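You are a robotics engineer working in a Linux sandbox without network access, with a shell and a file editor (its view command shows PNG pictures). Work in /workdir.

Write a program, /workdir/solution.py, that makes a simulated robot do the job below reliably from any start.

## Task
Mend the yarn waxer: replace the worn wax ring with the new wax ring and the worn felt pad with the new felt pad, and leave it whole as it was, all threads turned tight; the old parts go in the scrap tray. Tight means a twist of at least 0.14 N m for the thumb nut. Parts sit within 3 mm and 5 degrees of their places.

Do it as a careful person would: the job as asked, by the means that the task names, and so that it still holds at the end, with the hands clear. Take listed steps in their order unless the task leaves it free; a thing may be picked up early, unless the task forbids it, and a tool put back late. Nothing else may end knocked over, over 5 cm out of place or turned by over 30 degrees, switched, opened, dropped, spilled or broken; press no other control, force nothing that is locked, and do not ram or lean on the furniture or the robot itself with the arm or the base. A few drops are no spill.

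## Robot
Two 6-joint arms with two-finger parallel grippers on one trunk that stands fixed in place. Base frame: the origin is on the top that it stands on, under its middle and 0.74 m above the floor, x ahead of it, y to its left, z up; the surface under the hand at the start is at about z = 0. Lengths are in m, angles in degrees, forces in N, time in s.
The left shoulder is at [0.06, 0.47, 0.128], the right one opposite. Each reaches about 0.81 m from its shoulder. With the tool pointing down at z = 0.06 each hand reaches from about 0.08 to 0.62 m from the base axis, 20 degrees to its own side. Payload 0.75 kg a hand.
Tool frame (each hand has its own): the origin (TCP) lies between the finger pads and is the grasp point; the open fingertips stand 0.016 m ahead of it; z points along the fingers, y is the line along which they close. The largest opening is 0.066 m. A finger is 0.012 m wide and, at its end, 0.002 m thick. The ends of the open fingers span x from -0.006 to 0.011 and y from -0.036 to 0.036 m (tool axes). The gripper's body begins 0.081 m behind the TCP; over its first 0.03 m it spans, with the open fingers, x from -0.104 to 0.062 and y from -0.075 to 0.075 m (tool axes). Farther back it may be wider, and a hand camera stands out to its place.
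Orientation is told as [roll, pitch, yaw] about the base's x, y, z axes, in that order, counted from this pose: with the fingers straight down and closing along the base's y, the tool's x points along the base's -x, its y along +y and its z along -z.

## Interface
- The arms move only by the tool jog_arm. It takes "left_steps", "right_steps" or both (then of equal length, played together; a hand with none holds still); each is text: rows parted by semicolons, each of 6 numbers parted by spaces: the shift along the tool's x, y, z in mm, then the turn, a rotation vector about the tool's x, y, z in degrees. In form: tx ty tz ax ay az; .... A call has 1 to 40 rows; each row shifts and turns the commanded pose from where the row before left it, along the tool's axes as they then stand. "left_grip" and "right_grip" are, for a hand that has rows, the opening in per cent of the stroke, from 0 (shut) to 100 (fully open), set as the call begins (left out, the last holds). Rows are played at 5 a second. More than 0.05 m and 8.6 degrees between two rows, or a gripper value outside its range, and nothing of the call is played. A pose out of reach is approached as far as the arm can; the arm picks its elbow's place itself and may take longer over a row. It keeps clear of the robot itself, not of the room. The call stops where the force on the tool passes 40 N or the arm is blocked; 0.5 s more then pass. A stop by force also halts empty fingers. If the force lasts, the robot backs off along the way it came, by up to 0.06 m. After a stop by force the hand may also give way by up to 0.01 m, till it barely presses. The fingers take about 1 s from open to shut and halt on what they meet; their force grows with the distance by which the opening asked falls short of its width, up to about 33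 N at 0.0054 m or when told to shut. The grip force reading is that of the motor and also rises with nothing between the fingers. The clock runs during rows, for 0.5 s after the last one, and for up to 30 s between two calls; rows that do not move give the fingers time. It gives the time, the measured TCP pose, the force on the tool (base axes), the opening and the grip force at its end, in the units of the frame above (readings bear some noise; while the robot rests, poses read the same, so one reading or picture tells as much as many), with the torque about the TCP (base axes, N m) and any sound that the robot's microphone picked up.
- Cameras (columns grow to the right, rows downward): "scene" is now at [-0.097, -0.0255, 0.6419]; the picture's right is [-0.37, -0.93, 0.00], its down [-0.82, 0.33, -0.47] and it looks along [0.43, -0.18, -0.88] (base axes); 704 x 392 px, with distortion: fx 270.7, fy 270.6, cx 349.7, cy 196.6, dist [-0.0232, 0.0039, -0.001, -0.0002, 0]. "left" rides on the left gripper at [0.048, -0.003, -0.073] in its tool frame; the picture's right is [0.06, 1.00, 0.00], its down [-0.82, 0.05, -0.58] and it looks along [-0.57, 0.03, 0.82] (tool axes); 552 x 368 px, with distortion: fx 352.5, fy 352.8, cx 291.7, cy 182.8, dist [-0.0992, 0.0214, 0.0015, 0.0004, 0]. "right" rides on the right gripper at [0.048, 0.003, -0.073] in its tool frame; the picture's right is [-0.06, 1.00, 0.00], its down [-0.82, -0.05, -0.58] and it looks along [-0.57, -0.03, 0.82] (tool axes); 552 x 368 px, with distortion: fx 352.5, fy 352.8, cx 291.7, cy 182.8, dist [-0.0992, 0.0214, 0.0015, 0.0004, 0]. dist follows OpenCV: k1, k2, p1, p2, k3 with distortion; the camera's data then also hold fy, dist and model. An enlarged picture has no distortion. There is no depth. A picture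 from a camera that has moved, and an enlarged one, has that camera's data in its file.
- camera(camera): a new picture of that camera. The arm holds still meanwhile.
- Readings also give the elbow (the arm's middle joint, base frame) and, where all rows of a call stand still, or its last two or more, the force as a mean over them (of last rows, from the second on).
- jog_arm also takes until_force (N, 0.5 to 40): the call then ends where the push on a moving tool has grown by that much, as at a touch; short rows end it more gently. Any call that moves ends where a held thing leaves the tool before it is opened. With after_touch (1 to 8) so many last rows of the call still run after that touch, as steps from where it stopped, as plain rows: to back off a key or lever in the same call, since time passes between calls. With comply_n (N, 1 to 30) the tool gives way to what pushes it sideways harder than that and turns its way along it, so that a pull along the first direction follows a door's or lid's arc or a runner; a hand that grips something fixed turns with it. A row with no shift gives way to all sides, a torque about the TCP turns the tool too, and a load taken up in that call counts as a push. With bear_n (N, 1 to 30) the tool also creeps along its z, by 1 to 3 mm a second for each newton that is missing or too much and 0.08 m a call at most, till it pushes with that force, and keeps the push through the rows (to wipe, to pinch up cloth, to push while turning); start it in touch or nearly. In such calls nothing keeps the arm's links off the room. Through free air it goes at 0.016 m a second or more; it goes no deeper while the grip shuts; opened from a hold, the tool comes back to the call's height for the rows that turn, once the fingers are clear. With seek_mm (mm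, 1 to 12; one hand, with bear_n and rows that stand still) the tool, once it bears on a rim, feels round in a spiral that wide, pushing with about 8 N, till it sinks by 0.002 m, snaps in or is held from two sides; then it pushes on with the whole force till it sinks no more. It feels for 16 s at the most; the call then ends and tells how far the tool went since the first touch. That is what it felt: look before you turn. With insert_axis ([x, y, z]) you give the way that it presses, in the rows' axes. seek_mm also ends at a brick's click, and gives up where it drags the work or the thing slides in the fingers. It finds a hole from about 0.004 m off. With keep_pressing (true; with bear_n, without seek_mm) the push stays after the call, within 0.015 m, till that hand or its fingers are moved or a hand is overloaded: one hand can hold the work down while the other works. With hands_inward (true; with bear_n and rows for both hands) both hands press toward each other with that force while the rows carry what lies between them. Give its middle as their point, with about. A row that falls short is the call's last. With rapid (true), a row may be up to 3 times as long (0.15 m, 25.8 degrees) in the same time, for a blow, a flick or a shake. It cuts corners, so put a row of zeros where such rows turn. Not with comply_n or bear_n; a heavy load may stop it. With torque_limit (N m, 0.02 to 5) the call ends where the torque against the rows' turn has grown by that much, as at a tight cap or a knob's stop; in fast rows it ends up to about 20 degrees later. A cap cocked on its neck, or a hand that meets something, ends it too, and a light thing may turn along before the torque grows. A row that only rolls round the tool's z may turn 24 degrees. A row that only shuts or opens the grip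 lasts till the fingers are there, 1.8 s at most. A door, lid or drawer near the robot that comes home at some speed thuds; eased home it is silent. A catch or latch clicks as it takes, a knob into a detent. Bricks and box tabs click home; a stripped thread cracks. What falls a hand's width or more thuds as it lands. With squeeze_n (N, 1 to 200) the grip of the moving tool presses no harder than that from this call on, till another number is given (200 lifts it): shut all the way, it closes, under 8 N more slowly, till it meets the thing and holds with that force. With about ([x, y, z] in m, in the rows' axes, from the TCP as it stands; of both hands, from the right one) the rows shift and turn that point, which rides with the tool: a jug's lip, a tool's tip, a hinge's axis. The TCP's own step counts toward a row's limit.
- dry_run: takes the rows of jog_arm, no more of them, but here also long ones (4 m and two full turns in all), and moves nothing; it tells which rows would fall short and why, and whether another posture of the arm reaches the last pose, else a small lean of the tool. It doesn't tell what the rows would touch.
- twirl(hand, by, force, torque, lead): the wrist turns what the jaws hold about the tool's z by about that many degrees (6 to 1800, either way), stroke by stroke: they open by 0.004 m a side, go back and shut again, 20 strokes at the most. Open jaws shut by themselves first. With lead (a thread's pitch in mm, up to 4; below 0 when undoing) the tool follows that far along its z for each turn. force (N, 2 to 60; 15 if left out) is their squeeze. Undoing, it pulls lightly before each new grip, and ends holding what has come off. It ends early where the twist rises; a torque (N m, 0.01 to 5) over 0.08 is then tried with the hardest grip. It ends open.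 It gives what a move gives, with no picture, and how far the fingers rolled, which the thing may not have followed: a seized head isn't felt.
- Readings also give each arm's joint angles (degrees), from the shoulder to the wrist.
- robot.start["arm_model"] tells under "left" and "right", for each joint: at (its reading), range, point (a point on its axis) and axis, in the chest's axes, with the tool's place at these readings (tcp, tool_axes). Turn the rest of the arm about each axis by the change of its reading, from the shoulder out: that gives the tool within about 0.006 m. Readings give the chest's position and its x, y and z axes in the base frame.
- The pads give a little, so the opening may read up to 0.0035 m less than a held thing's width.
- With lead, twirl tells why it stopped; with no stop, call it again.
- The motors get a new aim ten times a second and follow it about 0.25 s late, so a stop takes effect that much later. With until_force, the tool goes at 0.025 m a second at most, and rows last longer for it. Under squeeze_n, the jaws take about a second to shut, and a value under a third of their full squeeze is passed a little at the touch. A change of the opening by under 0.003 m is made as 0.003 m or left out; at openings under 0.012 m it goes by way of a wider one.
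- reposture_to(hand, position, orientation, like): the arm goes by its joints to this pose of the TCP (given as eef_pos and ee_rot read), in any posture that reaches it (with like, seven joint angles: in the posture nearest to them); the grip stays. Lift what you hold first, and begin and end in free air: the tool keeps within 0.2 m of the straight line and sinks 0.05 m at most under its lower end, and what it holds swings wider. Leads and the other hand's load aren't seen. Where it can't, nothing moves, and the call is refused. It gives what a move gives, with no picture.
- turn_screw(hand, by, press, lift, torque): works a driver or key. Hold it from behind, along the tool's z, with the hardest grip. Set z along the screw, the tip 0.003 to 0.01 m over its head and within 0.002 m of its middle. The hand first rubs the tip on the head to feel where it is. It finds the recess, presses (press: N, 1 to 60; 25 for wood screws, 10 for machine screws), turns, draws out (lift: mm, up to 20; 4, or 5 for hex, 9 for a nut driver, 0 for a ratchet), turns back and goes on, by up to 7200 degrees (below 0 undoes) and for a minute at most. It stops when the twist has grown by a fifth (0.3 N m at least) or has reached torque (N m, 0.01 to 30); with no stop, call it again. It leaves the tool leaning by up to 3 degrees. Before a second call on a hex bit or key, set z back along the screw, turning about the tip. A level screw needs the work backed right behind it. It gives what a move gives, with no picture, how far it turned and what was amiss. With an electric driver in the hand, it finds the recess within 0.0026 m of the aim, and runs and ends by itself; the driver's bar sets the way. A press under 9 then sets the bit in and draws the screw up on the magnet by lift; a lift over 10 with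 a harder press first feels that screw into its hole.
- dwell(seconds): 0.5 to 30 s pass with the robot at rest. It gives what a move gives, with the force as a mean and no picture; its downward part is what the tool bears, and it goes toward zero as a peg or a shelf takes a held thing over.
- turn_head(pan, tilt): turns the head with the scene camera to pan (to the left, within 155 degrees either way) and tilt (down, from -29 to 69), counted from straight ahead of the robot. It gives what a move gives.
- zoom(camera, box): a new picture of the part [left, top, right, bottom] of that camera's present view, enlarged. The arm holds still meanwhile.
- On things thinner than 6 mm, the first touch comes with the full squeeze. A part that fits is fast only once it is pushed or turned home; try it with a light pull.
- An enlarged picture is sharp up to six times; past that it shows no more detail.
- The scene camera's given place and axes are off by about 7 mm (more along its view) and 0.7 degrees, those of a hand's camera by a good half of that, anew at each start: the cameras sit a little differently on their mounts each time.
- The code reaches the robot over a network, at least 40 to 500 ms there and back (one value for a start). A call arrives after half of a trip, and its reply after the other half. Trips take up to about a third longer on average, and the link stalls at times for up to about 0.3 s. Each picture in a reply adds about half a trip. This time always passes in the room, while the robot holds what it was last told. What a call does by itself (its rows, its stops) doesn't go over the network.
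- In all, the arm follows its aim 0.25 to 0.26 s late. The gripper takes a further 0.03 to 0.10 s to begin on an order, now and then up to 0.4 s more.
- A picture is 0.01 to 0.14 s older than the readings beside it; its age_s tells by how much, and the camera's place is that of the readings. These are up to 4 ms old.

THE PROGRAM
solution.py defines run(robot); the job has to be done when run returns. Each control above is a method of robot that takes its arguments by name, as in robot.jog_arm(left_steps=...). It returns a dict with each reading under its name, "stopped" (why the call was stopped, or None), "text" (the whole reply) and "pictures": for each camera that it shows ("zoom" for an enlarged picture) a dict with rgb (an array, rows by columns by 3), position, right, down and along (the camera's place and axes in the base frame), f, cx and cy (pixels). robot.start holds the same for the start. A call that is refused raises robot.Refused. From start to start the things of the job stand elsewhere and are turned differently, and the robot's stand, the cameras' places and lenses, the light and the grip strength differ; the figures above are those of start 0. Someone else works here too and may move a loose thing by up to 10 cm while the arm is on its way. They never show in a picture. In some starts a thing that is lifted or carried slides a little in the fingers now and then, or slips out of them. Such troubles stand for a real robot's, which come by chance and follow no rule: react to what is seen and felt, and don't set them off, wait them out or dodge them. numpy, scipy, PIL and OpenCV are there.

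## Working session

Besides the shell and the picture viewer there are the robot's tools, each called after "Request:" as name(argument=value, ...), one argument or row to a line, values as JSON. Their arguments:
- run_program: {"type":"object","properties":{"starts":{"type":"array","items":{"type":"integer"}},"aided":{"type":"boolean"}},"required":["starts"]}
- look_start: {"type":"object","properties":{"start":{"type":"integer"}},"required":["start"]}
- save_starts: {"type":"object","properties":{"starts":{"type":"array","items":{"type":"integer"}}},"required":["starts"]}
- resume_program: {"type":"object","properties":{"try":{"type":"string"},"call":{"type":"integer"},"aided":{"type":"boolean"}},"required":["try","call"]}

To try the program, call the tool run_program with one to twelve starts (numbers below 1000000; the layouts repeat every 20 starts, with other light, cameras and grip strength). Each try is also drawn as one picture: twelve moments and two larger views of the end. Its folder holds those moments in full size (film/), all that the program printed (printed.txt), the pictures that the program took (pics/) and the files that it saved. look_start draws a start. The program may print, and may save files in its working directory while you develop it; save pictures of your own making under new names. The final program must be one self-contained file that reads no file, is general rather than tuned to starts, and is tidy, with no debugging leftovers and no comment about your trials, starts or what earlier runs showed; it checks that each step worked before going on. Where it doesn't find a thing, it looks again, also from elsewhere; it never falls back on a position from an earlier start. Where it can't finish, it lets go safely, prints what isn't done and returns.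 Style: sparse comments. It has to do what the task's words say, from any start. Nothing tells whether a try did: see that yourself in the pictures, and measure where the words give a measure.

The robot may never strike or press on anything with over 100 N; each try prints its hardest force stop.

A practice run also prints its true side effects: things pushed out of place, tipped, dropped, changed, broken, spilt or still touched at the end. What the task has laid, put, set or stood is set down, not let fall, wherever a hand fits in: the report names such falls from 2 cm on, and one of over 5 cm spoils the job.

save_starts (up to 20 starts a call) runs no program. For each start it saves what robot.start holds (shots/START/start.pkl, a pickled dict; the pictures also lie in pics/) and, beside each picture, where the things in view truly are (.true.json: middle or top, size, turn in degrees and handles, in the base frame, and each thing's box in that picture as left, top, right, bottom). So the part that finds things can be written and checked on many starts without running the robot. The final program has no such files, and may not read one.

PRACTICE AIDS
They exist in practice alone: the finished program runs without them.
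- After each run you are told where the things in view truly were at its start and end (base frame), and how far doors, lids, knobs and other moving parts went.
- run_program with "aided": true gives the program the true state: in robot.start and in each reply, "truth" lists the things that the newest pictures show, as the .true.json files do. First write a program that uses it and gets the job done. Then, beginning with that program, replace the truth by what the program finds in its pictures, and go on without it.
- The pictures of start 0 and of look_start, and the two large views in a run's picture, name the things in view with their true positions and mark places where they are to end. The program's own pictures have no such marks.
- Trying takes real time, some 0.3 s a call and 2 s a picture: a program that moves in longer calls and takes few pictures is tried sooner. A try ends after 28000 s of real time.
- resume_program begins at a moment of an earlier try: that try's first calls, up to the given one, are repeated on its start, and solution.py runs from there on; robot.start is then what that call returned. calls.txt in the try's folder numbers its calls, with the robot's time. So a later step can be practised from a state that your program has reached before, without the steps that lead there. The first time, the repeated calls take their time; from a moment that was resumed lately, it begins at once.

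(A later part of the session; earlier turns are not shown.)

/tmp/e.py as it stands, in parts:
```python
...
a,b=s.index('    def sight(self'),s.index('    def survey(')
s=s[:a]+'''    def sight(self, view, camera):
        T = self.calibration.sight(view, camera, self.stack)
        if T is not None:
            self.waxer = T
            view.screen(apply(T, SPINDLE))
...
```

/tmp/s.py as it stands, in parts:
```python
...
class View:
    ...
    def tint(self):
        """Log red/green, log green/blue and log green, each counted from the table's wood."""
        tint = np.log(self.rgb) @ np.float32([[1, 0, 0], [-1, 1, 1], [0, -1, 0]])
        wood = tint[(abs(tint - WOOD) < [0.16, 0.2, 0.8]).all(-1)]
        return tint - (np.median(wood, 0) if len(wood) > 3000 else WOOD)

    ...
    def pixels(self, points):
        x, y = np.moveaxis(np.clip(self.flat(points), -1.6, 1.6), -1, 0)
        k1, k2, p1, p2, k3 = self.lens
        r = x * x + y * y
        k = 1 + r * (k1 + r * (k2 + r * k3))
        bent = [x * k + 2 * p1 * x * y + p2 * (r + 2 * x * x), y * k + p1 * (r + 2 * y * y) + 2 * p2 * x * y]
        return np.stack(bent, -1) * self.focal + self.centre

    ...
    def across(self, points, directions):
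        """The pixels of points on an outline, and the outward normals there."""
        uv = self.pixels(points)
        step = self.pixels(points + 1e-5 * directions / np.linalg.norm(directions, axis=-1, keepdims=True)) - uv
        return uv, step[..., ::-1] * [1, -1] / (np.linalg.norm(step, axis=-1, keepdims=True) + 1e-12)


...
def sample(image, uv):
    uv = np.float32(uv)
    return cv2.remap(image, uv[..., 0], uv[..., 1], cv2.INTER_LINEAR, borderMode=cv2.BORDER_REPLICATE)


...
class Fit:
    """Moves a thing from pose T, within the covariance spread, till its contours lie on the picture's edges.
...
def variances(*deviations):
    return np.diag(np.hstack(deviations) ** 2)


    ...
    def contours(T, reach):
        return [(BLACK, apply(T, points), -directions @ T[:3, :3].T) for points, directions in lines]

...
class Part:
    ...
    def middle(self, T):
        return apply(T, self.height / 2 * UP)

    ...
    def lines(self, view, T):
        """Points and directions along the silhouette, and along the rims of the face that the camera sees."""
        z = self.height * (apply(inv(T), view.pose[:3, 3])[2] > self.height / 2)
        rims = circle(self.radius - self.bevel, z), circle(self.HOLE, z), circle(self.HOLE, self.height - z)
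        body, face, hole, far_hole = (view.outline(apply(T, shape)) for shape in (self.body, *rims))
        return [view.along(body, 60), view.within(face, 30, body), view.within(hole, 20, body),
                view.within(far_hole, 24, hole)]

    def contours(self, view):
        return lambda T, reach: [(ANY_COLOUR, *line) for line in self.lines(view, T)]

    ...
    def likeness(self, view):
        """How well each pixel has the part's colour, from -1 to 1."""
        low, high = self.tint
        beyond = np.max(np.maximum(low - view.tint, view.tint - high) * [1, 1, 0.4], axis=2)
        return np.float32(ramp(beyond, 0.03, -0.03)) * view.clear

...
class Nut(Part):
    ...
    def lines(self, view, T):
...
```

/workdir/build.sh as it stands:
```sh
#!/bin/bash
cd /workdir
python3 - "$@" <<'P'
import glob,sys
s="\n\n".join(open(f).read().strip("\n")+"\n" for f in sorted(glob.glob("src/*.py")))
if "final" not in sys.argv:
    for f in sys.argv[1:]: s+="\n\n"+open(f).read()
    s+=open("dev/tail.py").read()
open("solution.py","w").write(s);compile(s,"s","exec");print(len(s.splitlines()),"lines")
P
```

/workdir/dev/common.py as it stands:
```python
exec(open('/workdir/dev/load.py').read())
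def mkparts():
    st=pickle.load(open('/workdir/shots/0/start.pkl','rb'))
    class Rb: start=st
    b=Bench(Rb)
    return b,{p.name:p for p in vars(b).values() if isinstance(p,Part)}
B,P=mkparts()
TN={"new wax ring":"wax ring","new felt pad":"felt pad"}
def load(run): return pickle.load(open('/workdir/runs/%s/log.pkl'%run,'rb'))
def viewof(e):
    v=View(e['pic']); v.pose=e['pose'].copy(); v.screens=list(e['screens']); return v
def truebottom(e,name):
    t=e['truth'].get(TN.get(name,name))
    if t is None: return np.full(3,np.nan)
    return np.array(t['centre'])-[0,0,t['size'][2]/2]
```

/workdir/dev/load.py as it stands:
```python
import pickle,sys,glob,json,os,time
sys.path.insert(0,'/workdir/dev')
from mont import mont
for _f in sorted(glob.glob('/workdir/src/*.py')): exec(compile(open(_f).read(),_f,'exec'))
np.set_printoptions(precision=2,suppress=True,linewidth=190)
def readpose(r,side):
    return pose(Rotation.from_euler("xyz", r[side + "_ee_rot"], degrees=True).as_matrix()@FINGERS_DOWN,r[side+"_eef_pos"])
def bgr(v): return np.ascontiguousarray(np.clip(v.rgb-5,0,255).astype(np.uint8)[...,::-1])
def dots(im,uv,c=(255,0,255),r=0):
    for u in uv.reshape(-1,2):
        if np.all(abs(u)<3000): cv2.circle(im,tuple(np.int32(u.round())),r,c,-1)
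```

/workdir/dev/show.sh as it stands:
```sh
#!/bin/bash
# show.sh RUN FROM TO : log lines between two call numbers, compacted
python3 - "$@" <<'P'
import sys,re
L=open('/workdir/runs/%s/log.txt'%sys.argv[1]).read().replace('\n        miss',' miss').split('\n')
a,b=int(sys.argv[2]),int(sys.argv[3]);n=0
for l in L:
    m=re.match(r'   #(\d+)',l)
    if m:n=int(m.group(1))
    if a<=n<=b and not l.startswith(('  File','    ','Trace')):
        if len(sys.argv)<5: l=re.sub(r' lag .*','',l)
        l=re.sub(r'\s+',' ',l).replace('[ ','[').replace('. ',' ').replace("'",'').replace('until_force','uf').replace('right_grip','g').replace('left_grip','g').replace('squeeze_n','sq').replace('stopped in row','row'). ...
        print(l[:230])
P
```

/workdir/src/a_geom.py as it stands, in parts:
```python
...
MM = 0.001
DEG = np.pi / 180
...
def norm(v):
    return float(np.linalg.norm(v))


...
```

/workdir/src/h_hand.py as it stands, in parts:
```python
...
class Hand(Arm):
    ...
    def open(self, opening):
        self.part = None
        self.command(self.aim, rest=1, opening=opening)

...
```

```bash
cd /workdir && ls runs/057_start217/pics | grep -v json | tail -45 | tr '\n' ' '; grep -vn jog_arm runs/057_start217/calls.txt | tail -45
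```

```text
255_right.png 258_right.png 261_left.png 264_right.png 267_right.png 269_right.png 271_zoom.png 272_zoom.png 273_zoom.png 274_zoom.png 275_zoom.png 276_zoom.png 277_zoom.png 280_right.png 282_right.png 285_left.png 289_right.png 291_right.png 293_right.png 295_zoom.png 296_zoom.png 297_zoom.png 298_zoom.png 299_zoom.png 300_zoom.png 302_zoom.png 304_right.png 306_right.png 309_left.png 313_right.png 315_right.png 317_right.png 319_zoom.png 320_zoom.png 321_zoom.png 322_zoom.png 323_zoom.png 324_zoom.png 325_zoom.png 328_right.png 330_right.png 333_left.png 336_right.png 339_right.png 341_right.png 219:219 348.6 s camera
221:221 354.2 s camera
224:224 362.5 s camera
227:227 368.9 s camera
229:229 375.7 s camera
231:231 382.6 s camera
233:233 385.5 s zoom
234:234 386.0 s zoom
235:235 388.4 s zoom
236:236 389.8 s zoom
237:237 391.1 s zoom
238:238 392.3 s zoom
239:239 393.6 s zoom
241:241 396.6 s camera
243:243 402.4 s camera
246:246 411.4 s camera
249:249 417.8 s camera
251:251 424.5 s camera
253:253 431.1 s camera
255:255 433.9 s zoom
256:256 434.3 s zoom
257:257 436.6 s zoom
258:258 437.8 s zoom
259:259 439.1 s zoom
260:260 440.4 s zoom
261:261 441.5 s zoom
263:263 444.5 s camera
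265:265 450.1 s camera
268:268 458.4 s camera
271:271 465.0 s camera
273:273 471.4 s camera
275:275 477.9 s camera
277:277 480.7 s zoom
278:278 481.2 s zoom
279:279 483.3 s zoom
280:280 484.5 s zoom
281:281 485.7 s zoom
282:282 486.9 s zoom
283:283 488.1 s zoom
285:285 491.0 s camera
287:287 496.8 s camera
290:290 505.8 s camera
293:293 512.6 s camera
295:295 518.9 s camera
297:297 524.9 s camera
```

```bash
cd /workdir && grep -v jog_arm runs/057_start217/calls.txt | sed -n '20,62p' | tr '\n' ';'; echo; ls runs/057_start217/pics | grep -v json | sed -n '20,62p' | tr '\n' ' '; python3 - <<'P'
import glob,cv2,numpy as np
fs=sorted(glob.glob('/workdir/runs/057_start217/pics/*.png'))[-19:]
ims=[]
for f in fs:
    im=cv2.imread(f); h,w=im.shape[:2]; s=min(368/w,245/h); im=cv2.resize(im,(int(w*s),int(h*s)),interpolation=cv2.INTER_AREA)
    c=np.zeros((245,368,3),np.uint8); c[:im.shape[0],:im.shape[1]]=im
    cv2.putText(c,f.split('/')[-1][:-4],(4,14),0,0.5,(0,255,255),1); ims.append(c)
while len(ims)%4: ims.append(np.zeros_like(ims[0]))
cv2.imwrite('/tmp/m217.png',np.vstack([np.hstack(ims[i:i+4]) for i in range(0,len(ims),4)]))
P
```

```text
131 202.8 s camera;134 209.2 s camera;147 222.7 s camera;151 231.5 s camera;162 246.8 s camera;164 250.2 s camera;170 258.3 s camera;173 262.8 s camera;176 270.9 s camera;187 285.0 s camera;189 288.2 s zoom;190 288.7 s zoom;191 291.3 s zoom;192 292.7 s zoom;193 294.0 s zoom;194 295.4 s zoom;195 296.6 s zoom;197 299.7 s camera;199 305.4 s camera;202 314.1 s camera;205 320.8 s camera;207 327.5 s camera;209 334.4 s camera;211 337.5 s zoom;212 338.0 s zoom;213 340.7 s zoom;214 342.1 s zoom;215 343.4 s zoom;216 344.7 s zoom;217 345.8 s zoom;219 348.6 s camera;221 354.2 s camera;224 362.5 s camera;227 368.9 s camera;229 375.7 s camera;231 382.6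 s camera;233 385.5 s zoom;234 386.0 s zoom;235 388.4 s zoom;236 389.8 s zoom;237 391.1 s zoom;238 392.3 s zoom;239 393.6 s zoom;
143_right.png 147_right.png 158_right.png 162_right.png 176_right.png 181_right.png 193_right.png 195_right.png 201_right.png 205_right.png 208_right.png 220_right.png 222_zoom.png 223_zoom.png 224_zoom.png 226_zoom.png 227_zoom.png 228_zoom.png 229_zoom.png 231_right.png 233_right.png 237_left.png 240_right.png 242_right.png 245_right.png 247_zoom.png 248_zoom.png 249_zoom.png 250_zoom.png 251_zoom.png 252_zoom.png 253_zoom.png 255_right.png 258_right.png 261_left.png 264_right.png 267_right.png 269_right.png 271_zoom.png 272_zoom.png 273_zoom.png 274_zoom.png 275_zoom.png 
```

View /tmp/m217.png

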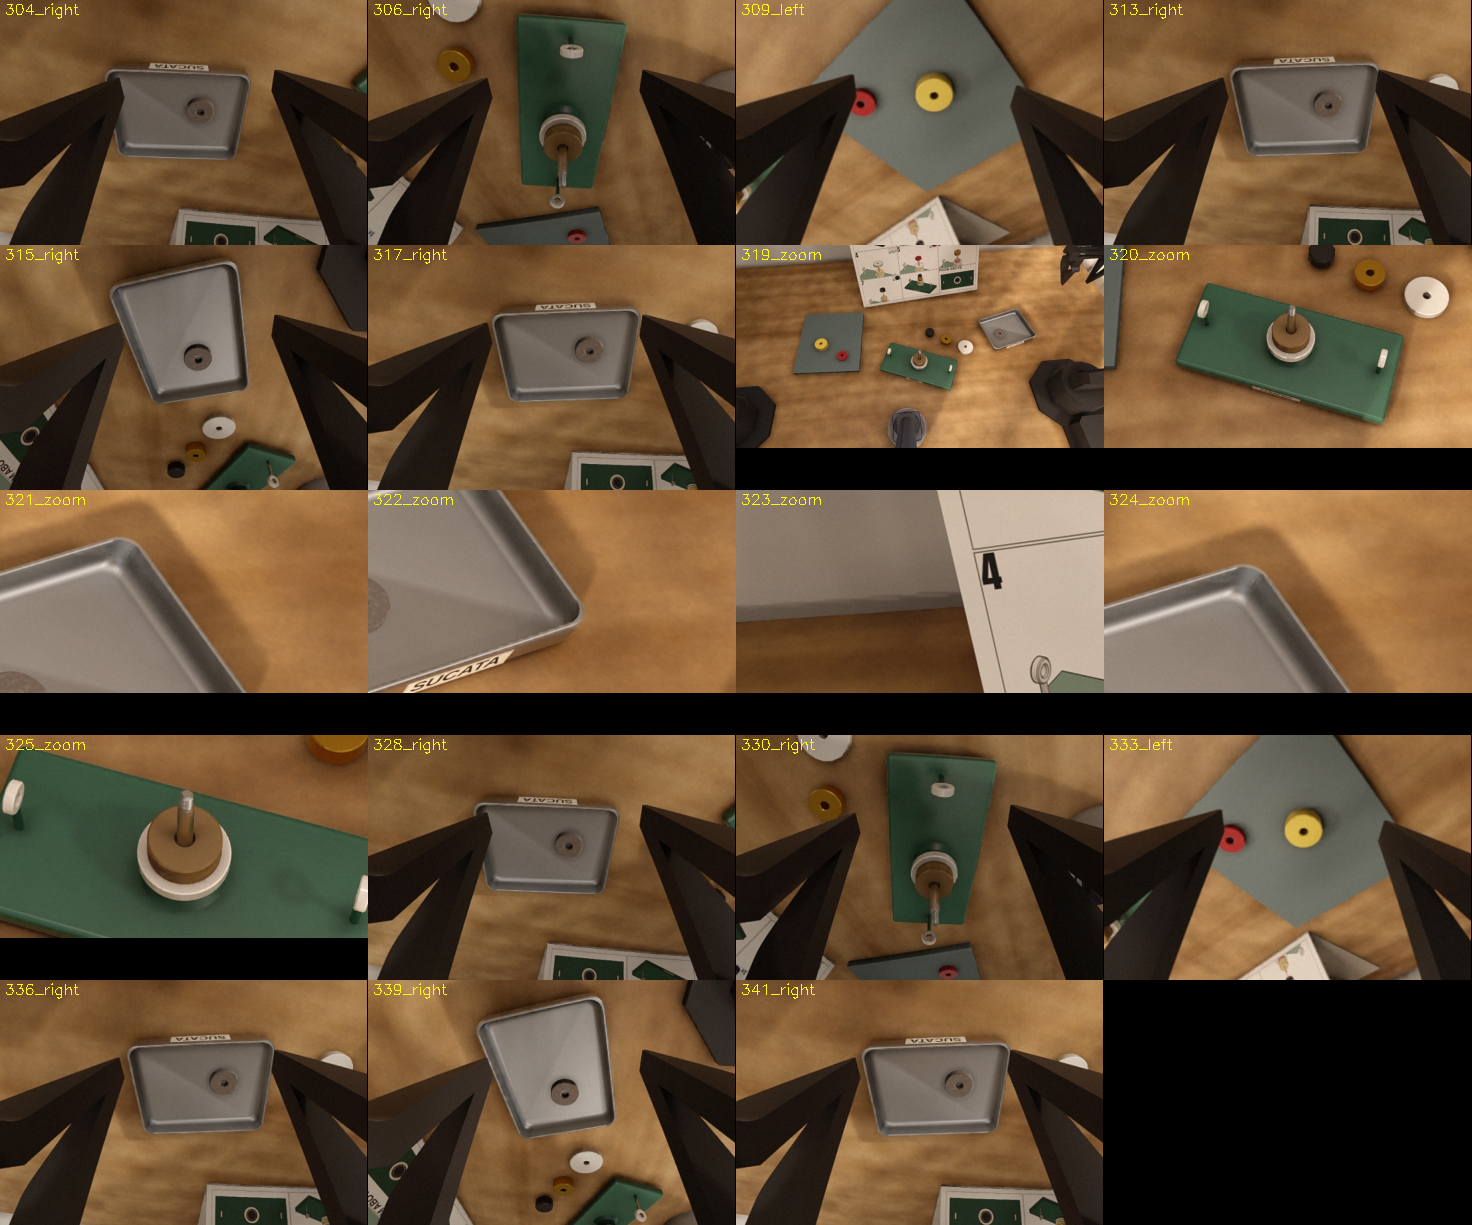

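```bash
cd /workdir && cat > dev/margins.py <<'P'
import sys,glob,re,numpy as np,collections
S=collections.defaultdict(list)
for pat in sys.argv[1:]:
  for d in sorted(glob.glob(f"runs/{pat}_start*")):
    try: L=open(d+"/log.txt").read().split("\n")
    except: continue
    ctx=None; best={}
    for l in L:
        if l and not l.startswith(" ") and not l.startswith(("SHORT","look_at_waxer")): ctx=l.split()[0]
        m=re.match(r"\s+find\[(\d+)\] (\w+) (.*?) (\d+) score (\S+)",l)
        if m:
            k=(ctx,m.group(2),m.group(3),m.group(1)); best[k]=max(best.get(k,-9),float(m.group(5)))
    for (c,h,n,i),s in best.items(): S[c,h,n].append((s,d[5:]))
for k in sorted(S):
    if k[1]=="measure_hold": continue
    v=sorted(S[k]); a=np.array([x[0] for x in v])
    print("%-16s %-16s %-15s n=%3d low %s  p10 %.2f med %.2f max %.2f"%(*k,len(a),[x[0] for x in v[:5]],np.percentile(a,10),np.median(a),a.max()))
P
python3 dev/margins.py 043 044 045 046 047 048
```

```text
close_on         measure          brass weight    n= 67 low [0.79, 0.82, 0.83, 0.83, 0.83]  p10 0.86 med 0.95 max 1.11
close_on         measure          new felt pad    n=140 low [-0.02, -0.0, -0.0, 0.39, 0.42]  p10 0.86 med 0.96 max 1.13
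close_on         measure          new wax ring    n=119 low [-0.0, 0.82, 0.86, 0.87, 0.88]  p10 0.93 med 1.01 max 1.18
close_on         measure          porcelain disc  n= 66 low [0.9, 0.9, 0.9, 0.91, 0.93]  p10 0.93 med 1.00 max 1.08
close_on         measure          thumb nut       n= 66 low [0.68, 0.69, 0.73, 0.74, 0.79]  p10 0.87 med 0.98 max 1.13
close_on         measure          worn felt pad   n= 65 low [0.68, 0.75, 0.81, 0.87, 0.89]  p10 0.91 med 1.04 max 1.16
close_on         measure          worn wax ring   n=  1 low [0.66]  p10 0.66 med 0.66 max 0.66
height_seen      find_on_spindle  brass weight    n= 64 low [0.66, 0.67, 0.67, 0.67, 0.68]  p10 0.69 med 0.77 max 0.83
height_seen      find_on_spindle  new felt pad    n= 64 low [0.65, 0.68, 0.68, 0.68, 0.68]  p10 0.69 med 0.73 max 0.80
height_seen      find_on_spindle  new wax ring    n= 64 low [0.63, 0.68, 0.68, 0.69, 0.69]  p10 0.70 med 0.74 max 0.82
height_seen      find_on_spindle  porcelain disc  n= 64 low [0.58, 0.58, 0.58, 0.58, 0.59]  p10 0.59 med 0.64 max 0.82
height_seen      find_on_spindle  thumb nut       n= 64 low [0.68, 0.69, 0.69, 0.7, 0.72]  p10 0.74 med 0.83 max 0.97
look_for         find_on_spindle  brass weight    n=  8 low [-0.01, 0.02, 0.04, 0.04, 0.06]  p10 0.01 med 0.05 max 0.81
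look_for         find_on_spindle  new felt pad    n= 80 low [-0.01, -0.01, -0.01, -0.01, -0.01]  p10 0.00 med 0.28 max 0.75
look_for         find_on_spindle  new wax ring    n= 67 low [-0.0, -0.0, -0.0, 0.12, 0.12]  p10 0.13 med 0.15 max 0.23
look_for         find_on_spindle  porcelain disc  n=  3 low [0.01, 0.06, 0.69]  p10 0.02 med 0.06 max 0.69
look_for         find_on_spindle  thumb nut       n=  5 low [-0.01, -0.01, -0.01, 0.02, 1.03]  p10 -0.01 med -0.01 max 1.03
look_for         find_on_spindle  worn felt pad   n=  1 low [-0.02]  p10 -0.02 med -0.02 max -0.02
look_into_tray   identify         worn felt pad   n=128 low [0.59, 0.63, 0.66, 0.66, 0.67]  p10 0.84 med 0.99 max 1.18
look_into_tray   identify         worn wax ring   n=129 low [0.64, 0.67, 0.68, 0.69, 0.77]  p10 0.81 med 0.94 max 1.22
pick             identify         brass weight    n= 70 low [-0.01, -0.0, 0.0, 0.68, 0.7]  p10 0.86 med 0.99 max 1.16
pick             identify         new felt pad    n=141 low [0.09, 0.9, 0.92, 0.93, 0.93]  p10 0.97 med 1.04 max 1.20
pick             identify         new wax ring    n=121 low [0.04, 0.12, 0.7, 0.71, 0.71]  p10 0.95 med 1.10 max 1.21
pick             identify         porcelain disc  n= 66 low [0.87, 0.93, 0.97, 1.01, 1.01]  p10 1.04 med 1.10 max 1.15
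pick             identify         thumb nut       n= 69 low [-0.02, -0.01, 0.05, 0.65, 0.73]  p10 0.75 med 0.91 max 1.04
pick             identify         worn felt pad   n= 65 low [0.64, 0.75, 0.86, 0.89, 0.91]  p10 0.92 med 1.04 max 1.14
pick             identify         worn wax ring   n=  1 low [0.89]  p10 0.89 med 0.89 max 0.89
spot             find_on_spindle  thumb nut       n=  1 low [0.0]  p10 0.00 med 0.00 max 0.00
spot             identify         brass weight    n= 11 low [0.07, 0.16, 0.21, 0.22, 0.84]  p10 0.16 med 0.86 max 1.12
spot             identify         new felt pad    n= 79 low [0.89, 0.89, 0.91, 0.92, 0.93]  p10 0.94 med 1.05 max 1.22
spot             identify         new wax ring    n= 67 low [0.91, 0.92, 0.92, 0.93, 0.93]  p10 0.96 med 1.07 max 1.17
spot             identify         porcelain disc  n=  2 low [0.9, 1.02]  p10 0.91 med 0.96 max 1.02
spot             identify         thumb nut       n= 17 low [0.07, 0.08, 0.09, 0.1, 0.1]  p10 0.09 med 0.12 max 0.85
spot             identify         worn felt pad   n=  6 low [0.12, 0.12, 0.15, 0.17, 0.71]  p10 0.12 med 0.16 max 0.84
```

```bash
cd /workdir && cp solution.py old/solution_057.py && grep -h -m1 "find_on_spindle new felt" runs/04[3-8]_*/log.txt runs/05[2-4]_*/log.txt | sed 's/.*score \([^ ]*\).*/\1/' | sort -n | tr '\n' ' '; ./build.sh
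```

```text
0.18 0.19 0.19 0.19 0.20 0.20 0.21 0.23 0.23 0.23 0.24 0.24 0.24 0.25 0.25 0.25 0.25 0.25 0.26 0.26 0.26 0.26 0.26 0.26 0.27 0.27 0.27 0.27 0.27 0.28 0.28 0.28 0.28 0.28 0.28 0.28 0.28 0.28 0.28 0.28 0.28 0.29 0.29 0.29 0.29 0.29 0.29 0.29 0.29 0.29 0.30 0.30 0.30 0.30 0.30 0.30 0.30 0.30 0.30 0.30 0.30 0.30 0.30 0.31 0.31 0.31 0.31 0.31 0.31 0.31 0.31 0.32 0.32 0.32 0.32 0.32 0.32 0.32 0.32 0.32 0.33 0.33 0.33 0.33 0.33 0.34 0.34 0.34 0.34 0.34 1816 lines
```

Request:
run_program(
  starts=[217],
  aided=true,
)

```text
start 217: the program ran to its end; ended at 542 s after 316 calls; force stops 0; side effects: none; picture: runs/058_start217/film.png
truly, at the start (base frame, m): yarn waxer middle [0.183, -0.05, 0.054], turned -112.0 degrees; porcelain disc middle [0.183, -0.05, 0.039], turned -112.0 degrees; wax ring middle [0.279, 0.25, 0.02], turned 46.0 degrees; porcelain disc middle [0.183, -0.05, 0.064], turned -112.0 degrees; felt pad middle [0.234, 0.184, 0.017], turned -154.0 degrees; brass weight middle [0.183, -0.05, 0.086], turned -112.0 degrees; thumb nut middle [0.183, -0.05, 0.105], turned -112.0 degrees; scrap tray top [0.278, -0.347, 0.004], turned -76.0 degrees; waxer parts board middle [0.297, 0.226, 0.006], turned -93.0 degrees; leaflet middle [0.546, -0.078, 0.133], turned -84.0 degrees; scrap tray middle [0.278, -0.347, 0.011], turned -76.0 degrees
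truly, at the end (base frame, m): yarn waxer middle [0.183, -0.05, 0.054], turned -112.0 degrees; porcelain disc middle [0.183, -0.05, 0.04], turned -113.0 degrees; wax ring middle [0.279, 0.25, 0.02], turned 46.0 degrees; porcelain disc middle [0.234, -0.204, 0.005], turned -132.0 degrees; felt pad middle [0.234, 0.184, 0.017], turned -154.0 degrees; brass weight middle [0.265, -0.145, 0.008], turned -130.0 degrees; thumb nut middle [0.297, -0.095, 0.01], turned -176.0 degrees; worn wax ring middle [0.183, -0.05, 0.052], turned -113.0 degrees; worn felt pad middle [0.266, -0.329, 0.009], turned -128.0 degrees; scrap tray top [0.278, -0.347, 0.004], turned -76.0 degrees; scrap tray middle [0.278, -0.347, 0.011], turned -76.0 degrees; waxer parts board middle [0.297, 0.226, 0.006], turned -93.0 degrees
Trouble: the worn felt pad can't be seen in the tray
Trouble: the worn felt pad can't be seen in the tray
Trouble: the worn felt pad can't be seen in the tray
Trouble: the worn felt pad can't be seen in the tray
Trouble: the worn felt pad can't be seen in the tray
Trouble: the worn felt pad can't be seen in the tray
Giving up: the worn felt pad can't be brought to its place
Not done: put the worn felt pad in the scrap tray
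Not done: put the worn wax ring in the scrap tray
Not done: put on the new wax ring
Not done: put on the porcelain disc
Not done: put on the new felt pad
Not done: put on the brass weight
Not done: turn the thumb nut tight
Not done: see that the worn felt pad is still in the scrap tray
Not done: see that the worn wax ring is still in the scrap tray
```

```bash
cd /workdir && dev/show.sh 058_start217 172 222 | cut -c1-170 | grep -v 'miss \[' | head -90; cat dev/v6.py | head -60
```

```text
 #172 camera {camera: right}
 find[172] measure worn felt pad 1 score 0.95 at [227.2 -200.6 9.5] moved [0.1 0.2 -0.2] tilt 2 -true [-6.9 3.3 0 ]
 #176 r [0 0 0 0 0 0.] {sq: 3.5, g: 0.0} p [234.5 -196.7 26.1] F [0.6 0.5 4 ] tz 0.03 w 29.3/2.9 
 #178 camera {camera: right}
 find[178] measure_hold worn felt pad 15 score 0.89 at [227 -197.6 27.5] moved [0.5 0.7 -3 ] tilt 7 -true [-6.3 5 -3 ]
 find[178] measure_hold worn felt pad 1 score 0.82 at [226.7 -197.9 28.1] moved [0.2 0.4 -2.4] tilt 5 -true [-6.5 4.7 -2.4]
look_into_tray (after #178)
 #181 camera {camera: right}
 find[181] measure_hold worn felt pad 15 score 0.94 at [167.4 -344.8 140.4] moved [0.4 -0.1 -0.5] tilt 5 -true [-5 2.1 -3.1]
 find[181] measure_hold worn felt pad 1 score 0.94 at [167.3 -344.8 140.6] moved [0.3 -0.1 -0.3] tilt 4 -true [-5 2.1 -2.9]
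 tray[181] True [272.5 -345 ] -true [-5.5 2 ]
set_down right (after #181)
 #184 camera {camera: right}
 find[184] measure_hold worn felt pad 15 score 0.68 at [264.8 -317 38.7] moved [0.2 0.2 -0.7] tilt 0 -true [-6.2 5.1 -2.8]
 find[184] measure_hold worn felt pad 1 score 0.66 at [264.8 -317 38.9] moved [0.1 0.1 -0.5] tilt 0 -true [-6.2 5 -2.6]
 #190 r [3.1 3.1 4.9 -0.7 1.3 -0 ] p [270.3 -321.7 20.7] F [-2.3 -1.3 -0.4] tz 0.02 w 26.8/3.4 
 #191 r [0 0 0 0 0 0.] {g: 66.11} p [270.4 -321.6 20.8] F [-2.5 -1.7 -0.1] tz 0.01 w 44.0/0.0 
scrap worn felt pad (after #193)
look_into_tray (after #193)
 #195 camera {camera: right}
 tray[195] True [270 -345.] -true [-8 2.]
 find[195] identify worn felt pad 3 score 0.27 at [261.1 -326.6 2.4] moved [-4.3 -5.8 -1.6] tilt 1 -true [-4.9 2.4 -2.1]
 find[195] identify worn felt pad 66 score 0.28 at [261.8 -327.3 2.4] moved [-3.6 -8.1 -4.8] tilt 11 -true [-4.8 2.3 -2.1]
TROUBLE the worn felt pad cant be seen in the tray (after #195)
recover worn felt pad (after #195)
survey (after #195)
 #197 zoom {camera: scene, box: [159, 110, 556, 283]}
 #198 zoom {camera: scene, box: [302, 177, 410, 253]}
 waxer[198] True share 0.96 [175.7 -45.9 -0 ] tilt 0.06 -true [-7.3 4.1]
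 survey True [272.5 -342.5] [287.5 230 ]
look_for worn felt pad (after #198)
 find[198] find_on_spindle worn felt pad 13 score -0.01 at [175.8 -46.2 74.6] moved [-0 -0.3 5.6] tilt 0 -true [-90.2 282.8 70.1]
spot worn felt pad (after #198)
 #199 zoom {camera: scene, box: [457, 165, 502, 199]}
 find[199] identify worn felt pad 6 score 0.03 at [267.7 -439.7 -4.3] moved [12.5 -19.4 -4.3] tilt 0 -true [1.7 -110.7 -8.8]
 find[199] identify worn felt pad 66 score 0.17 at [246.8 -413 23.7] moved [-8.4 5.8 16.4] tilt 42 -true [-18 -86.7 18 ]
 #200 zoom {camera: scene, box: [448, 145, 490, 177]}
 find[200] identify worn felt pad 6 score 0.02 at [317.9 -423 0.4] moved [-18.2 -6.9 0.4] tilt 0 -true [51.9 -94 -4.1]
 find[200] identify worn felt pad 66 score 0.10 at [327.4 -409 3 ] moved [-8.7 5.6 -2.2] tilt 41 -true [62.7 -82.6 -2.6]
 #201 zoom {camera: scene, box: [264, 85, 294, 115]}
 find[201] identify worn felt pad 3 score -0.01 at [683 193.9 4.9] moved [-1.2 -3 4.9] tilt 0 -true [417 522.9 0.4]
 find[201] identify worn felt pad 66 score 0.13 at [673 192.7 0.7] moved [-11.2 -5.8 -4.6] tilt 39 -true [409.8 521.7 -4.8]
 #202 zoom {camera: scene, box: [338, 189, 378, 228]}
 find[202] identify worn felt pad 3 score 0.01 at [194 -44.2 16.3] moved [0.7 3.9 -1 ] tilt 0 -true [-71.9 284.8 11.8]
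 find[202] identify worn felt pad 66 score 0.09 at [204.2 -46.3 23.2] moved [10.8 0.3 9.3] tilt 88 -true [-62.8 278.3 14.4]
 #203 zoom {camera: scene, box: [248, 86, 278, 116]}
 find[203] identify worn felt pad 3 score -0.01 at [687.7 256.8 0.5] moved [3.9 1.7 0.5] tilt 0 -true [421.8 585.8 -4 ]
 find[203] identify worn felt pad 66 score -0.00 at [674.6 252.6 -1.6] moved [-9.2 -4 -6.9] tilt 37 -true [411.3 581.7 -7 ]
 #205 camera {camera: right}
 waxer[205] False 
spot worn felt pad (after #205)
 find[205] identify worn felt pad 3 score 0.36 at [260.7 -326.4 3.6] moved [1.3 1.1 -0.4] tilt 1 -true [-5.3 2.7 -0.9]
 find[205] identify worn felt pad 66 score 0.36 at [261.2 -327.3 3.7] moved [1.8 -1.4 -3.6] tilt 9 -true [-5.2 2.3 -0.9]
 find[205] identify worn felt pad 6 score 0.08 at [248.8 -415.1 -0.2] moved [3 1.1 -0.2] tilt 0 -true [-17.2 -86.1 -4.7]
 find[205] identify worn felt pad 66 score 0.23 at [250.7 -413.6 4.7] moved [4.9 1.2 -2.6] tilt 95 -true [-19.4 -86.3 -4.7]
 find[205] identify worn felt pad 3 score 0.07 at [420.8 -58 -0 ] moved [-4 -0.5 -0 ] tilt 0 -true [154.8 271 -4.5]
 find[205] identify worn felt pad 66 score 0.33 at [427.9 -53 1.9] moved [3.2 3 -3.4] tilt 33 -true [164.4 276.3 -3.3]
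 find[205] identify worn felt pad 6 score 0.11 at [341.1 -412.1 -1.7] moved [0.6 0.2 -1.7] tilt 0 -true [75.1 -83.1 -6.2]
 find[205] identify worn felt pad 66 score 0.35 at [327.2 -401.3 7 ] moved [-13.4 9.5 1.7] tilt 71 -true [62.6 -76.3 -0.5]
 find[205] identify worn felt pad 6 score 0.06 at [304 -270 -1.3] moved [-7.4 -1.8 -1.3] tilt 0 -true [38 59 -5.8]
 find[205] identify worn felt pad 66 score 0.55 at [297.5 -270.1 9.3] moved [-13.9 -3.4 2 ] tilt 80 -true [30.3 63.2 1.1]
 #207 camera {camera: right}
 waxer[207] True share 0.98 [175.6 -46.2 0.1] tilt 0.01 -true [-7.4 3.8]
 find[207] find_on_spindle worn felt pad 13 score -0.01 at [175.5 -46.3 90.2] moved [-0.1 -0.1 21.1] tilt 0 -true [-90.5 282.7 85.7]
spot worn felt pad (after #207)
 find[207] identify worn felt pad 6 score 0.24 at [339.6 121.6 -1.6] moved [22.2 13.4 -1.6] tilt 0 -true [73.6 450.7 -6.1]
 find[207] identify worn felt pad 66 score 0.64 at [306.3 112.6 12.6] moved [-11 2.8 7.3] tilt 36 -true [40.4 444.2 7.2]
 find[207] identify worn felt pad 6 score 0.17 at [352.5 120.5 -0.8] moved [-1.8 12.4 -0.8] tilt 0 -true [86.4 449.6 -5.3]
 find[207] identify worn felt pad 66 score 0.71 at [357.4 105.7 16.3] moved [3.1 -4 11 ] tilt 36 -true [91.5 437.3 10.9]
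 find[207] identify worn felt pad 6 score 0.19 at [231.9 116.6 5.1] moved [-13.9 5.9 5.1] tilt 0 -true [-34.1 445.7 0.6]
 find[207] identify worn felt pad 66 score 0.66 at [256.3 116.8 11 ] moved [10.6 4.6 5.7] tilt 36 -true [-9.6 448.5 5.7]
 find[207] identify worn felt pad 3 score 0.63 at [226.5 192.2 8.4] moved [-3.4 -16.2 -3.6] tilt 1 -true [-39.5 521.1 3.9]
 find[207] identify worn felt pad 66 score 0.63 at [227.5 196.1 6.3] moved [-2.5 -13.9 -5 ] tilt 2 -true [-38.6 524.9 1.8]
 find[207] identify worn felt pad 6 score 0.12 at [185.5 129.9 -3.8] moved [1.9 17.2 -3.8] tilt 0 -true [-80.5 458.9 -8.3]
 find[207] identify worn felt pad 66 score 0.69 at [185.5 113.6 15.5] moved [1.9 -0.7 10.2] tilt 36 -true [-80.4 445.2 10.1]
 #210 camera {camera: left}
 waxer[210] False 
spot worn felt pad (after #210)
 find[210] identify worn felt pad 3 score 0.12 at [682.5 175.6 0.3] moved [2.1 -8 0.3] tilt 0 -true [416.5 504.6 -4.2]
 find[210] identify worn felt pad 66 score 0.32 at [670.7 169.2 -1.6] moved [-9.6 -15.9 -6.9] tilt 22 -true [406.4 498.4 -6.4]
 find[210] identify worn felt pad 3 score 0.14 at [650.6 172.7 1.8] moved [13.2 -21.1 1.8] tilt 0 -true [384.6 501.7 -2.7]
 find[210] identify worn felt pad 66 score 0.38 at [632.1 171.4 17.8] moved [-5.3 -23.9 12.6] tilt 37 -true [368.5 501.7 12.4]
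 find[210] identify worn felt pad 3 score 0.16 at [439.8 133.6 3.7] moved [3.2 19.5 3.7] tilt 0 -true [173.8 462.6 -0.8]
 find[210] identify worn felt pad 66 score 0.35 at [440.7 131.3 1.4] moved [4.1 15.7 -3.9] tilt 45 -true [175.1 457.2 -4.4]
 find[210] identify worn felt pad 3 score 0.06 at [449.1 69.7 -5.1] moved [5.2 -4 -5.1] tilt 0 -true [183.1 398.7 -9.6]
 find[210] identify worn felt pad 66 score 0.20 at [435 68.8 1.1] moved [-8.8 -6.5 -4.2] tilt 31 -true [171 396.6 -4.1]
 find[210] identify worn felt pad 3 score 0.00 at [311.7 -136.9 -5 ] moved [0 0 -5.] tilt 0 -true [45.7 192.1 -9.5]
 find[210] identify worn felt pad 66 score 0.00 at [315.6 -134.7 15.8] moved [3.9 0.7 10.6] tilt 90 -true [45.7 192.1 6.9]
 #213 camera {camera: right}
 waxer[213] False 
exec(open('/workdir/dev/common.py').read())
# v6.py cols size run:n,n  re-fits logged finds with the present model; one tile per (view, wide search)
cols,S=int(sys.argv[1]),int(sys.argv[2]); ims=[]; Z=float(os.environ.get('Z',1.5)); G=float(os.environ.get('G',0.7))
for arg in sys.argv[3:]:
  run,sel=arg.split(':'); best={}
  for e in load(run):
    if e['kind']=='part' and str(e['n']) in sel.split(','):
        p=P[e['name']]; v=viewof(e)
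        poses=e['poses']
        if len(poses)==48: q=p.middle(poses[0]); q[2]=apply(poses[0],p.solid)[:,2].min(); poses=[p.resting(q,l) for l in p.LEANS]
        s,T=p.find(v,poses,e['radius'],*e['dev']); k=(e['n'],e['name'])
        t=e['truth'].get(TN.get(e['name'],e['name']),{})
        if s>0.35: print(run,e['n'],e['name'],e['how'],len(poses),'s %.2f (was %.2f) tilt %.1f true %s'%(s,e['score'],np.degrees(tilt_of(T)),t.get('tilt')),(p.middle(T)-t.get('centre',np.nan))*1e3)
        if k not in best or s>best[k][0]: best[k]=(s,T,e,v,p)
  for s,T,e,v,p in best.values():
    im=(255*(bgr(v)/255.)**G).astype(np.uint8)
    uv=v.pixels(apply(T,p.solid)); c=(uv.min(0)+uv.max(0))/2; k=S/(Z*np.ptp(uv,axis=0).max())
    M=np.array([[k,0,S/2-k*c[0]],[0,k,S/2-k*c[1]]]); im=cv2.warpAffine(im,M,(S,S),flags=cv2.INTER_CUBIC)
    for pts,_ in p.lines(v,T):
        if len(pts): dots(im,v.pixels(pts[v.shows(pts)])*k+M[:,2],(255,0,255) if 'new felt' not in p.name else (0,255,0),1)
    cv2.putText(im,'%s %d %.2f t%.0f'%(run[9:],e['n'],s,np.degrees(tilt_of(T))),(3,14),0,.5,(255,255,0),1); ims.append(im)
mont(ims,cols,'pics/m.png')
```

```bash
cd /workdir && cat dev/common.py | head -50; cat > dev/v7.py <<'P'
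exec(open('/workdir/dev/common.py').read())
import glob
# worn felt in the tray: the parts of its score, and its tint
for run in sys.argv[1:]:
  seen=set()
  for e in load(run):
    if e['kind']=='part' and e['name']=='worn felt pad' and e['how']=='identify' and len(e['poses'])<10:
        t=e['truth'].get('worn felt pad'); tr=e['truth'].get('scrap tray')
        p=P[e['name']]; T=e['fit']
        if not t or np.linalg.norm((p.middle(T)-t['centre'])[:2])>0.015 or abs(t['centre'][2]-0.0085)>0.002: continue
        v=viewof(e)
        uv,n=v.across(*map(np.vstack,zip(*p.lines(v,T))))
        xx,xy,yy=np.moveaxis(sample(v.edges,uv[None]),-1,0); ed=(xx*n[:,0]**2+2*xy*n.prod(1)+yy*n[:,1]**2)[0]
        inner=0.75*uv[:48:2]+0.25*v.pixels(p.middle(T)); outer=1.4*uv[:60:2]-0.4*v.pixels(p.middle(T))
        f=Fit(v,T,variances([.3*MM]*3,[.1*DEG]*3),p.contours(v),(2,2))
        print(run,e['n'],'score %.2f edges %.2f colour %.2f share %.2f'%(e['score'],ed.mean(),sample(p.likeness(v),inner[None]).mean(),f.share),(f.matches/np.maximum(f.shown,1)).round(2).tolist(),'tint',np.median(sample(v.tint,inner[None])[0],0).round(2).tolist(),'round',np.median(sample(v.tint,outer[None])[0],0).round(2).tolist())
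P
python3 dev/v7.py 058_start217 | head -12; python3 dev/v7.py $(ls runs | grep -E '^04[57]_') | sort -k4 -n | head -12; Z=2.2 G=1 python3 dev/v6.py 3 400 058_start217:195,205,215,213 | head
```

```text
exec(open('/workdir/dev/load.py').read())
def mkparts():
    st=pickle.load(open('/workdir/shots/0/start.pkl','rb'))
    class Rb: start=st
    b=Bench(Rb)
    return b,{p.name:p for p in vars(b).values() if isinstance(p,Part)}
B,P=mkparts()
TN={"new wax ring":"wax ring","new felt pad":"felt pad"}
def load(run): return pickle.load(open('/workdir/runs/%s/log.pkl'%run,'rb'))
def viewof(e):
    v=View(e['pic']); v.pose=e['pose'].copy(); v.screens=list(e['screens']); return v
def truebottom(e,name):
    t=e['truth'].get(TN.get(name,name))
    if t is None: return np.full(3,np.nan)
    return np.array(t['centre'])-[0,0,t['size'][2]/2]
058_start217 195 score 0.27 edges 0.61 colour -0.98 share 0.82 [0.83, 0.73, 0.85, 0.83] tint [-0.12999999523162842, -0.3400000035762787, -0.1599999964237213] round [-0.23000000417232513, -0.4099999964237213, 0.10000000149011612]
058_start217 205 score 0.36 edges 0.63 colour -0.79 share 0.92 [0.9, 0.82, 1.0, 1.0] tint [-0.12999999523162842, -0.3499999940395355, -0.18000000715255737] round [-0.23000000417232513, -0.4099999964237213, 0.10000000149011612]
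058_start217 213 score 0.27 edges 0.60 colour -0.91 share 0.84 [0.95, 0.82, 0.55, 0.67] tint [-0.14000000059604645, -0.3400000035762787, -0.17000000178813934] round [-0.23000000417232513, -0.4099999964237213, 0.10999999940395355]
058_start217 216 score 0.72 edges 0.89 colour -0.47 share 0.97 [1.0, 1.0, 0.85, 1.0] tint [-0.14000000059604645, -0.3400000035762787, -0.10000000149011612] round [-0.25999999046325684, -0.44999998807907104, 0.4399999976158142]
058_start217 219 score 0.29 edges 0.60 colour -0.90 share 0.85 [0.87, 0.92, 0.7, 1.0] tint [-0.12999999523162842, -0.3499999940395355, -0.17000000178813934] round [-0.23000000417232513, -0.4099999964237213, 0.10000000149011612]
058_start217 229 score 0.33 edges 0.61 colour -0.79 share 0.91 [0.9, 0.92, 1.0, 0.67] tint [-0.12999999523162842, -0.3400000035762787, -0.20999999344348907] round [-0.2199999988079071, -0.38999998569488525, 0.03999999910593033]
058_start217 237 score 0.27 edges 0.60 colour -0.87 share 0.80 [0.95, 0.73, 0.35, 1.0] tint [-0.12999999523162842, -0.3400000035762787, -0.18000000715255737] round [-0.2199999988079071, -0.4099999964237213, 0.09000000357627869]
058_start217 240 score 0.72 edges 0.89 colour -0.47 share 0.96 [1.0, 1.0, 0.85, 0.83] tint [-0.14000000059604645, -0.3400000035762787, -0.10999999940395355] round [-0.25999999046325684, -0.4399999976158142, 0.41999998688697815]
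058_start217 243 score 0.30 edges 0.62 colour -0.94 share 0.88 [0.88, 0.82, 0.85, 1.0] tint [-0.12999999523162842, -0.3499999940395355, -0.17000000178813934] round [-0.23000000417232513, -0.4099999964237213, 0.10999999940395355]
058_start217 253 score 0.30 edges 0.60 colour -0.85 share 0.84 [0.82, 0.83, 0.9, 0.83] tint [-0.12999999523162842, -0.3400000035762787, -0.20000000298023224] round [-0.2199999988079071, -0.4000000059604645, 0.03999999910593033]
058_start217 261 score 0.29 edges 0.62 colour -0.95 share 0.87 [0.93, 0.73, 0.7, 1.0] tint [-0.12999999523162842, -0.3400000035762787, -0.18000000715255737] round [-0.23000000417232513, -0.4099999964237213, 0.10000000149011612]
058_start217 264 score 0.69 edges 0.89 colour -0.46 share 0.93 [1.0, 0.92, 0.8, 0.67] tint [-0.14000000059604645, -0.3400000035762787, -0.10999999940395355] round [-0.25999999046325684, -0.4399999976158142, 0.41999998688697815]
045_start40 565 score 0.67 edges 0.73 colour 0.17 share 0.86 [0.8, 0.83, 1.0, 1.0] tint [-0.14000000059604645, -0.33000001311302185, -0.4300000071525574] round [-0.2199999988079071, -0.3700000047683716, 0.17000000178813934]
047_start58 185 score 0.74 edges 0.87 colour -0.31 share 0.96 [1.0, 1.0, 0.8, 1.0] tint [-0.11999999731779099, -0.28999999165534973, -0.25] round [-0.1899999976158142, -0.3199999928474426, 0.18000000715255737]
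045_start38 196 score 0.76 edges 0.85 colour -0.25 share 0.98 [1.0, 1.0, 0.9, 1.0] tint [-0.11999999731779099, -0.28999999165534973, -0.2800000011920929] round [-0.1899999976158142, -0.33000001311302185, 0.20000000298023224]
045_start38 566 score 0.76 edges 0.85 colour -0.26 share 0.98 [1.0, 1.0, 0.9, 1.0] tint [-0.11999999731779099, -0.28999999165534973, -0.27000001072883606] round [-0.1899999976158142, -0.33000001311302185, 0.23000000417232513]
047_start58 531 score 0.77 edges 0.87 colour -0.31 share 1.00 [1.0, 1.0, 1.0, 1.0] tint [-0.10999999940395355, -0.28999999165534973, -0.25999999046325684] round [-0.1899999976158142, -0.33000001311302185, 0.1899999976158142]
047_start153 591 score 0.81 edges 0.80 colour 0.15 share 0.96 [1.0, 1.0, 0.8, 1.0] tint [-0.14000000059604645, -0.33000001311302185, -0.3799999952316284] round [-0.20999999344348907, -0.3799999952316284, 0.09000000357627869]
045_start42 581 score 0.83 edges 0.81 colour 0.20 share 0.96 [0.98, 1.0, 0.85, 1.0] tint [-0.15000000596046448, -0.33000001311302185, -0.3700000047683716] round [-0.20999999344348907, -0.3700000047683716, 0.05999999865889549]
047_start51 191 score 0.83 edges 0.85 colour 0.04 share 0.96 [1.0, 1.0, 0.8, 1.0] tint [-0.14000000059604645, -0.3400000035762787, -0.3400000035762787] round [-0.2199999988079071, -0.4000000059604645, 0.25999999046325684]
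047_start153 219 score 0.84 edges 0.80 colour 0.30 share 0.94 [0.97, 0.92, 0.85, 1.0] tint [-0.14000000059604645, -0.3199999928474426, -0.4000000059604645] round [-0.20999999344348907, -0.3799999952316284, 0.07999999821186066]
047_start50 194 score 0.84 edges 0.85 colour 0.10 share 0.95 [1.0, 1.0, 0.75, 1.0] tint [-0.12999999523162842, -0.3199999928474426, -0.36000001430511475] round [-0.20999999344348907, -0.38999998569488525, 0.28999999165534973]
045_start39 552 score 0.85 edges 0.87 colour 0.04 share 0.96 [1.0, 1.0, 0.8, 1.0] tint [-0.14000000059604645, -0.3199999928474426, -0.33000001311302185] round [-0.2199999988079071, -0.4000000059604645, 0.25]
045_start42 205 score 0.85 edges 0.81 colour 0.17 share 0.97 [1.0, 1.0, 0.85, 1.0] tint [-0.15000000596046448, -0.33000001311302185, -0.3799999952316284] round [-0.2199999988079071, -0.3799999952316284, 0.15000000596046448]
058_start217 205 worn felt pad identify 3 s 0.36 (was 0.36) tilt 0.6 true 0 [-5.34  2.66 -0.93]
058_start217 205 worn felt pad identify 66 s 0.36 (was 0.36) tilt 9.3 true 0 [-5.24  2.32 -0.91]
058_start217 205 worn felt pad identify 66 s 0.35 (was 0.35) tilt 70.7 true 0 [ 62.61 -76.32  -0.53]
058_start217 205 worn felt pad identify 66 s 0.55 (was 0.55) tilt 80.5 true 0 [30.31 63.19  1.06]
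058_start217 213 worn felt pad identify 66 s 0.72 (was 0.72) tilt 61.2 true 0 [-19.18 -87.84  18.93]
```

```bash
cd /workdir && cat > dev/v8.py <<'P'
exec(open('/workdir/dev/common.py').read())
import glob,collections
from multiprocessing import Pool
def one(run):
  out=[]; seen=set()
  try: L=load(run)
  except Exception: return out
  for e in L:
    if e['kind']!='part' or e['how']=='measure_hold' or (e['n'],e['name']) in seen or e['score']<0.25: continue
    t=e['truth'].get(TN.get(e['name'],e['name'])); p=P[e['name']]; T=e['fit']
    if not t or np.linalg.norm(p.middle(T)-t['centre'])>0.014: continue
    seen.add((e['n'],e['name'])); v=viewof(e)
    uv,n=v.across(*map(np.vstack,zip(*p.lines(v,T))))
    inner=0.75*uv[:48:2]+0.25*v.pixels(p.middle(T)); ok=sample(v.clear,inner[None])[0]>0.5
    if ok.sum()<12: continue
    out.append((e['name'],e['how'],run,e['n'],e['score'],sample(p.likeness(v),inner[None])[0][ok].mean(),sample(v.tint,inner[None])[0][ok],'dist' in e['pic'],t['centre'][2]))
  return out
runs=[os.path.basename(r) for pat in sys.argv[1:] for r in sorted(glob.glob('/workdir/runs/%s_start*'%pat))]
with Pool(6) as pool: R=sum(pool.map(one,runs),[])
pickle.dump(R,open('/tmp/tints.pkl','wb'))
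for name,p in P.items():
    r=[x for x in R if x[0]==name]
    if not r: continue
    M=np.array([np.median(x[6],0) for x in r]); c=np.array([x[5] for x in r])
    print(name,len(r),'bounds',p.tint.round(2).tolist()); print('   min',M.min(0).round(2).tolist(),'p2',np.percentile(M,2,0).round(2).tolist(),'p98',np.percentile(M,98,0).round(2).tolist(),'max',M.max(0).round(2).tolist(),'colour low',np.sort(c)[:6].round(2).tolist(),'p10 %.2f'%np.percentile(c,10))
P
nproc; time python3 dev/v8.py 043 044 045 046 047 052 053 054 058 2>&1 | sed -E 's/([0-9]\.[0-9]{2})[0-9]+/\1/g'
```

```text
2
worn wax ring 226 bounds [[-0.05, -0.05, -1.10], [0.15, 0.28, -0.20]]
   min [-0.05, -0.09, -1.09] p2 [-0.05, -0.02, -0.55] p98 [0.05, 0.11, 0.05] max [0.14, 0.18, 0.11] colour low [-1.0, -0.95, -0.86, -0.83, -0.74, -0.72] p10 -0.48
porcelain disc 224 bounds [[-0.31, -0.5, -0.44], [-0.07, -0.20, 1.20]]
   min [-0.28, -0.41, 0.15] p2 [-0.25, -0.41, 0.23] p98 [-0.18, -0.30, 0.62] max [-0.17, -0.28, 0.68] colour low [0.73, 0.75, 0.81, 0.85, 0.92, 0.94] p10 0.98
worn felt pad 382 bounds [[-0.30, -0.5, -1.70], [0.0, -0.15, -0.44]]
   min [-0.20, -0.40, -1.39] p2 [-0.18, -0.37, -1.13] p98 [-0.07, -0.25, -0.17] max [-0.02, -0.18, -0.10] colour low [-0.98, -0.98, -0.94, -0.93, -0.93, -0.91] p10 -0.12
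brass weight 234 bounds [[-0.05, 0.60, -2.0], [0.44, 2.20, 1.0]]
   min [-0.07, 0.62, -1.02] p2 [-0.0, 0.86, -0.76] p98 [0.20, 1.10, 0.11] max [0.34, 1.66, 0.47] colour low [-0.10, 0.15, 0.23, 0.40, 0.5, 0.57] p10 0.80
thumb nut 229 bounds [[-0.34, -0.60, -3.5], [0.02, -0.11, -0.80]]
   min [-0.23, -0.43, -1.73] p2 [-0.20, -0.41, -1.62] p98 [-0.05, -0.25, -0.76] max [-0.0, -0.14, -0.17] colour low [-0.62, -0.58, -0.46, -0.37, -0.28, -0.20] p10 0.43
new wax ring 419 bounds [[-0.34, 0.21, -0.69], [0.10, 1.0, 1.20]]
   min [-0.23, -0.09, -0.31] p2 [-0.17, 0.20, -0.02] p98 [-0.03, 0.61, 0.64] max [-0.01, 0.70, 0.81] colour low [-0.67, -0.60, -0.58, -0.55, -0.47, -0.34] p10 0.97
new felt pad 473 bounds [[0.40, -0.69, -2.59], [1.79, -0.10, -0.20]]
   min [0.49, -0.5, -1.86] p2 [0.81, -0.47, -1.74] p98 [1.26, -0.30, -0.74] max [1.28, -0.27, -0.38] colour low [0.77, 0.95, 0.97, 0.97, 0.97, 0.97] p10 1.00
real	0m31.940s
user	0m58.919s
sys	0m3.138s
```

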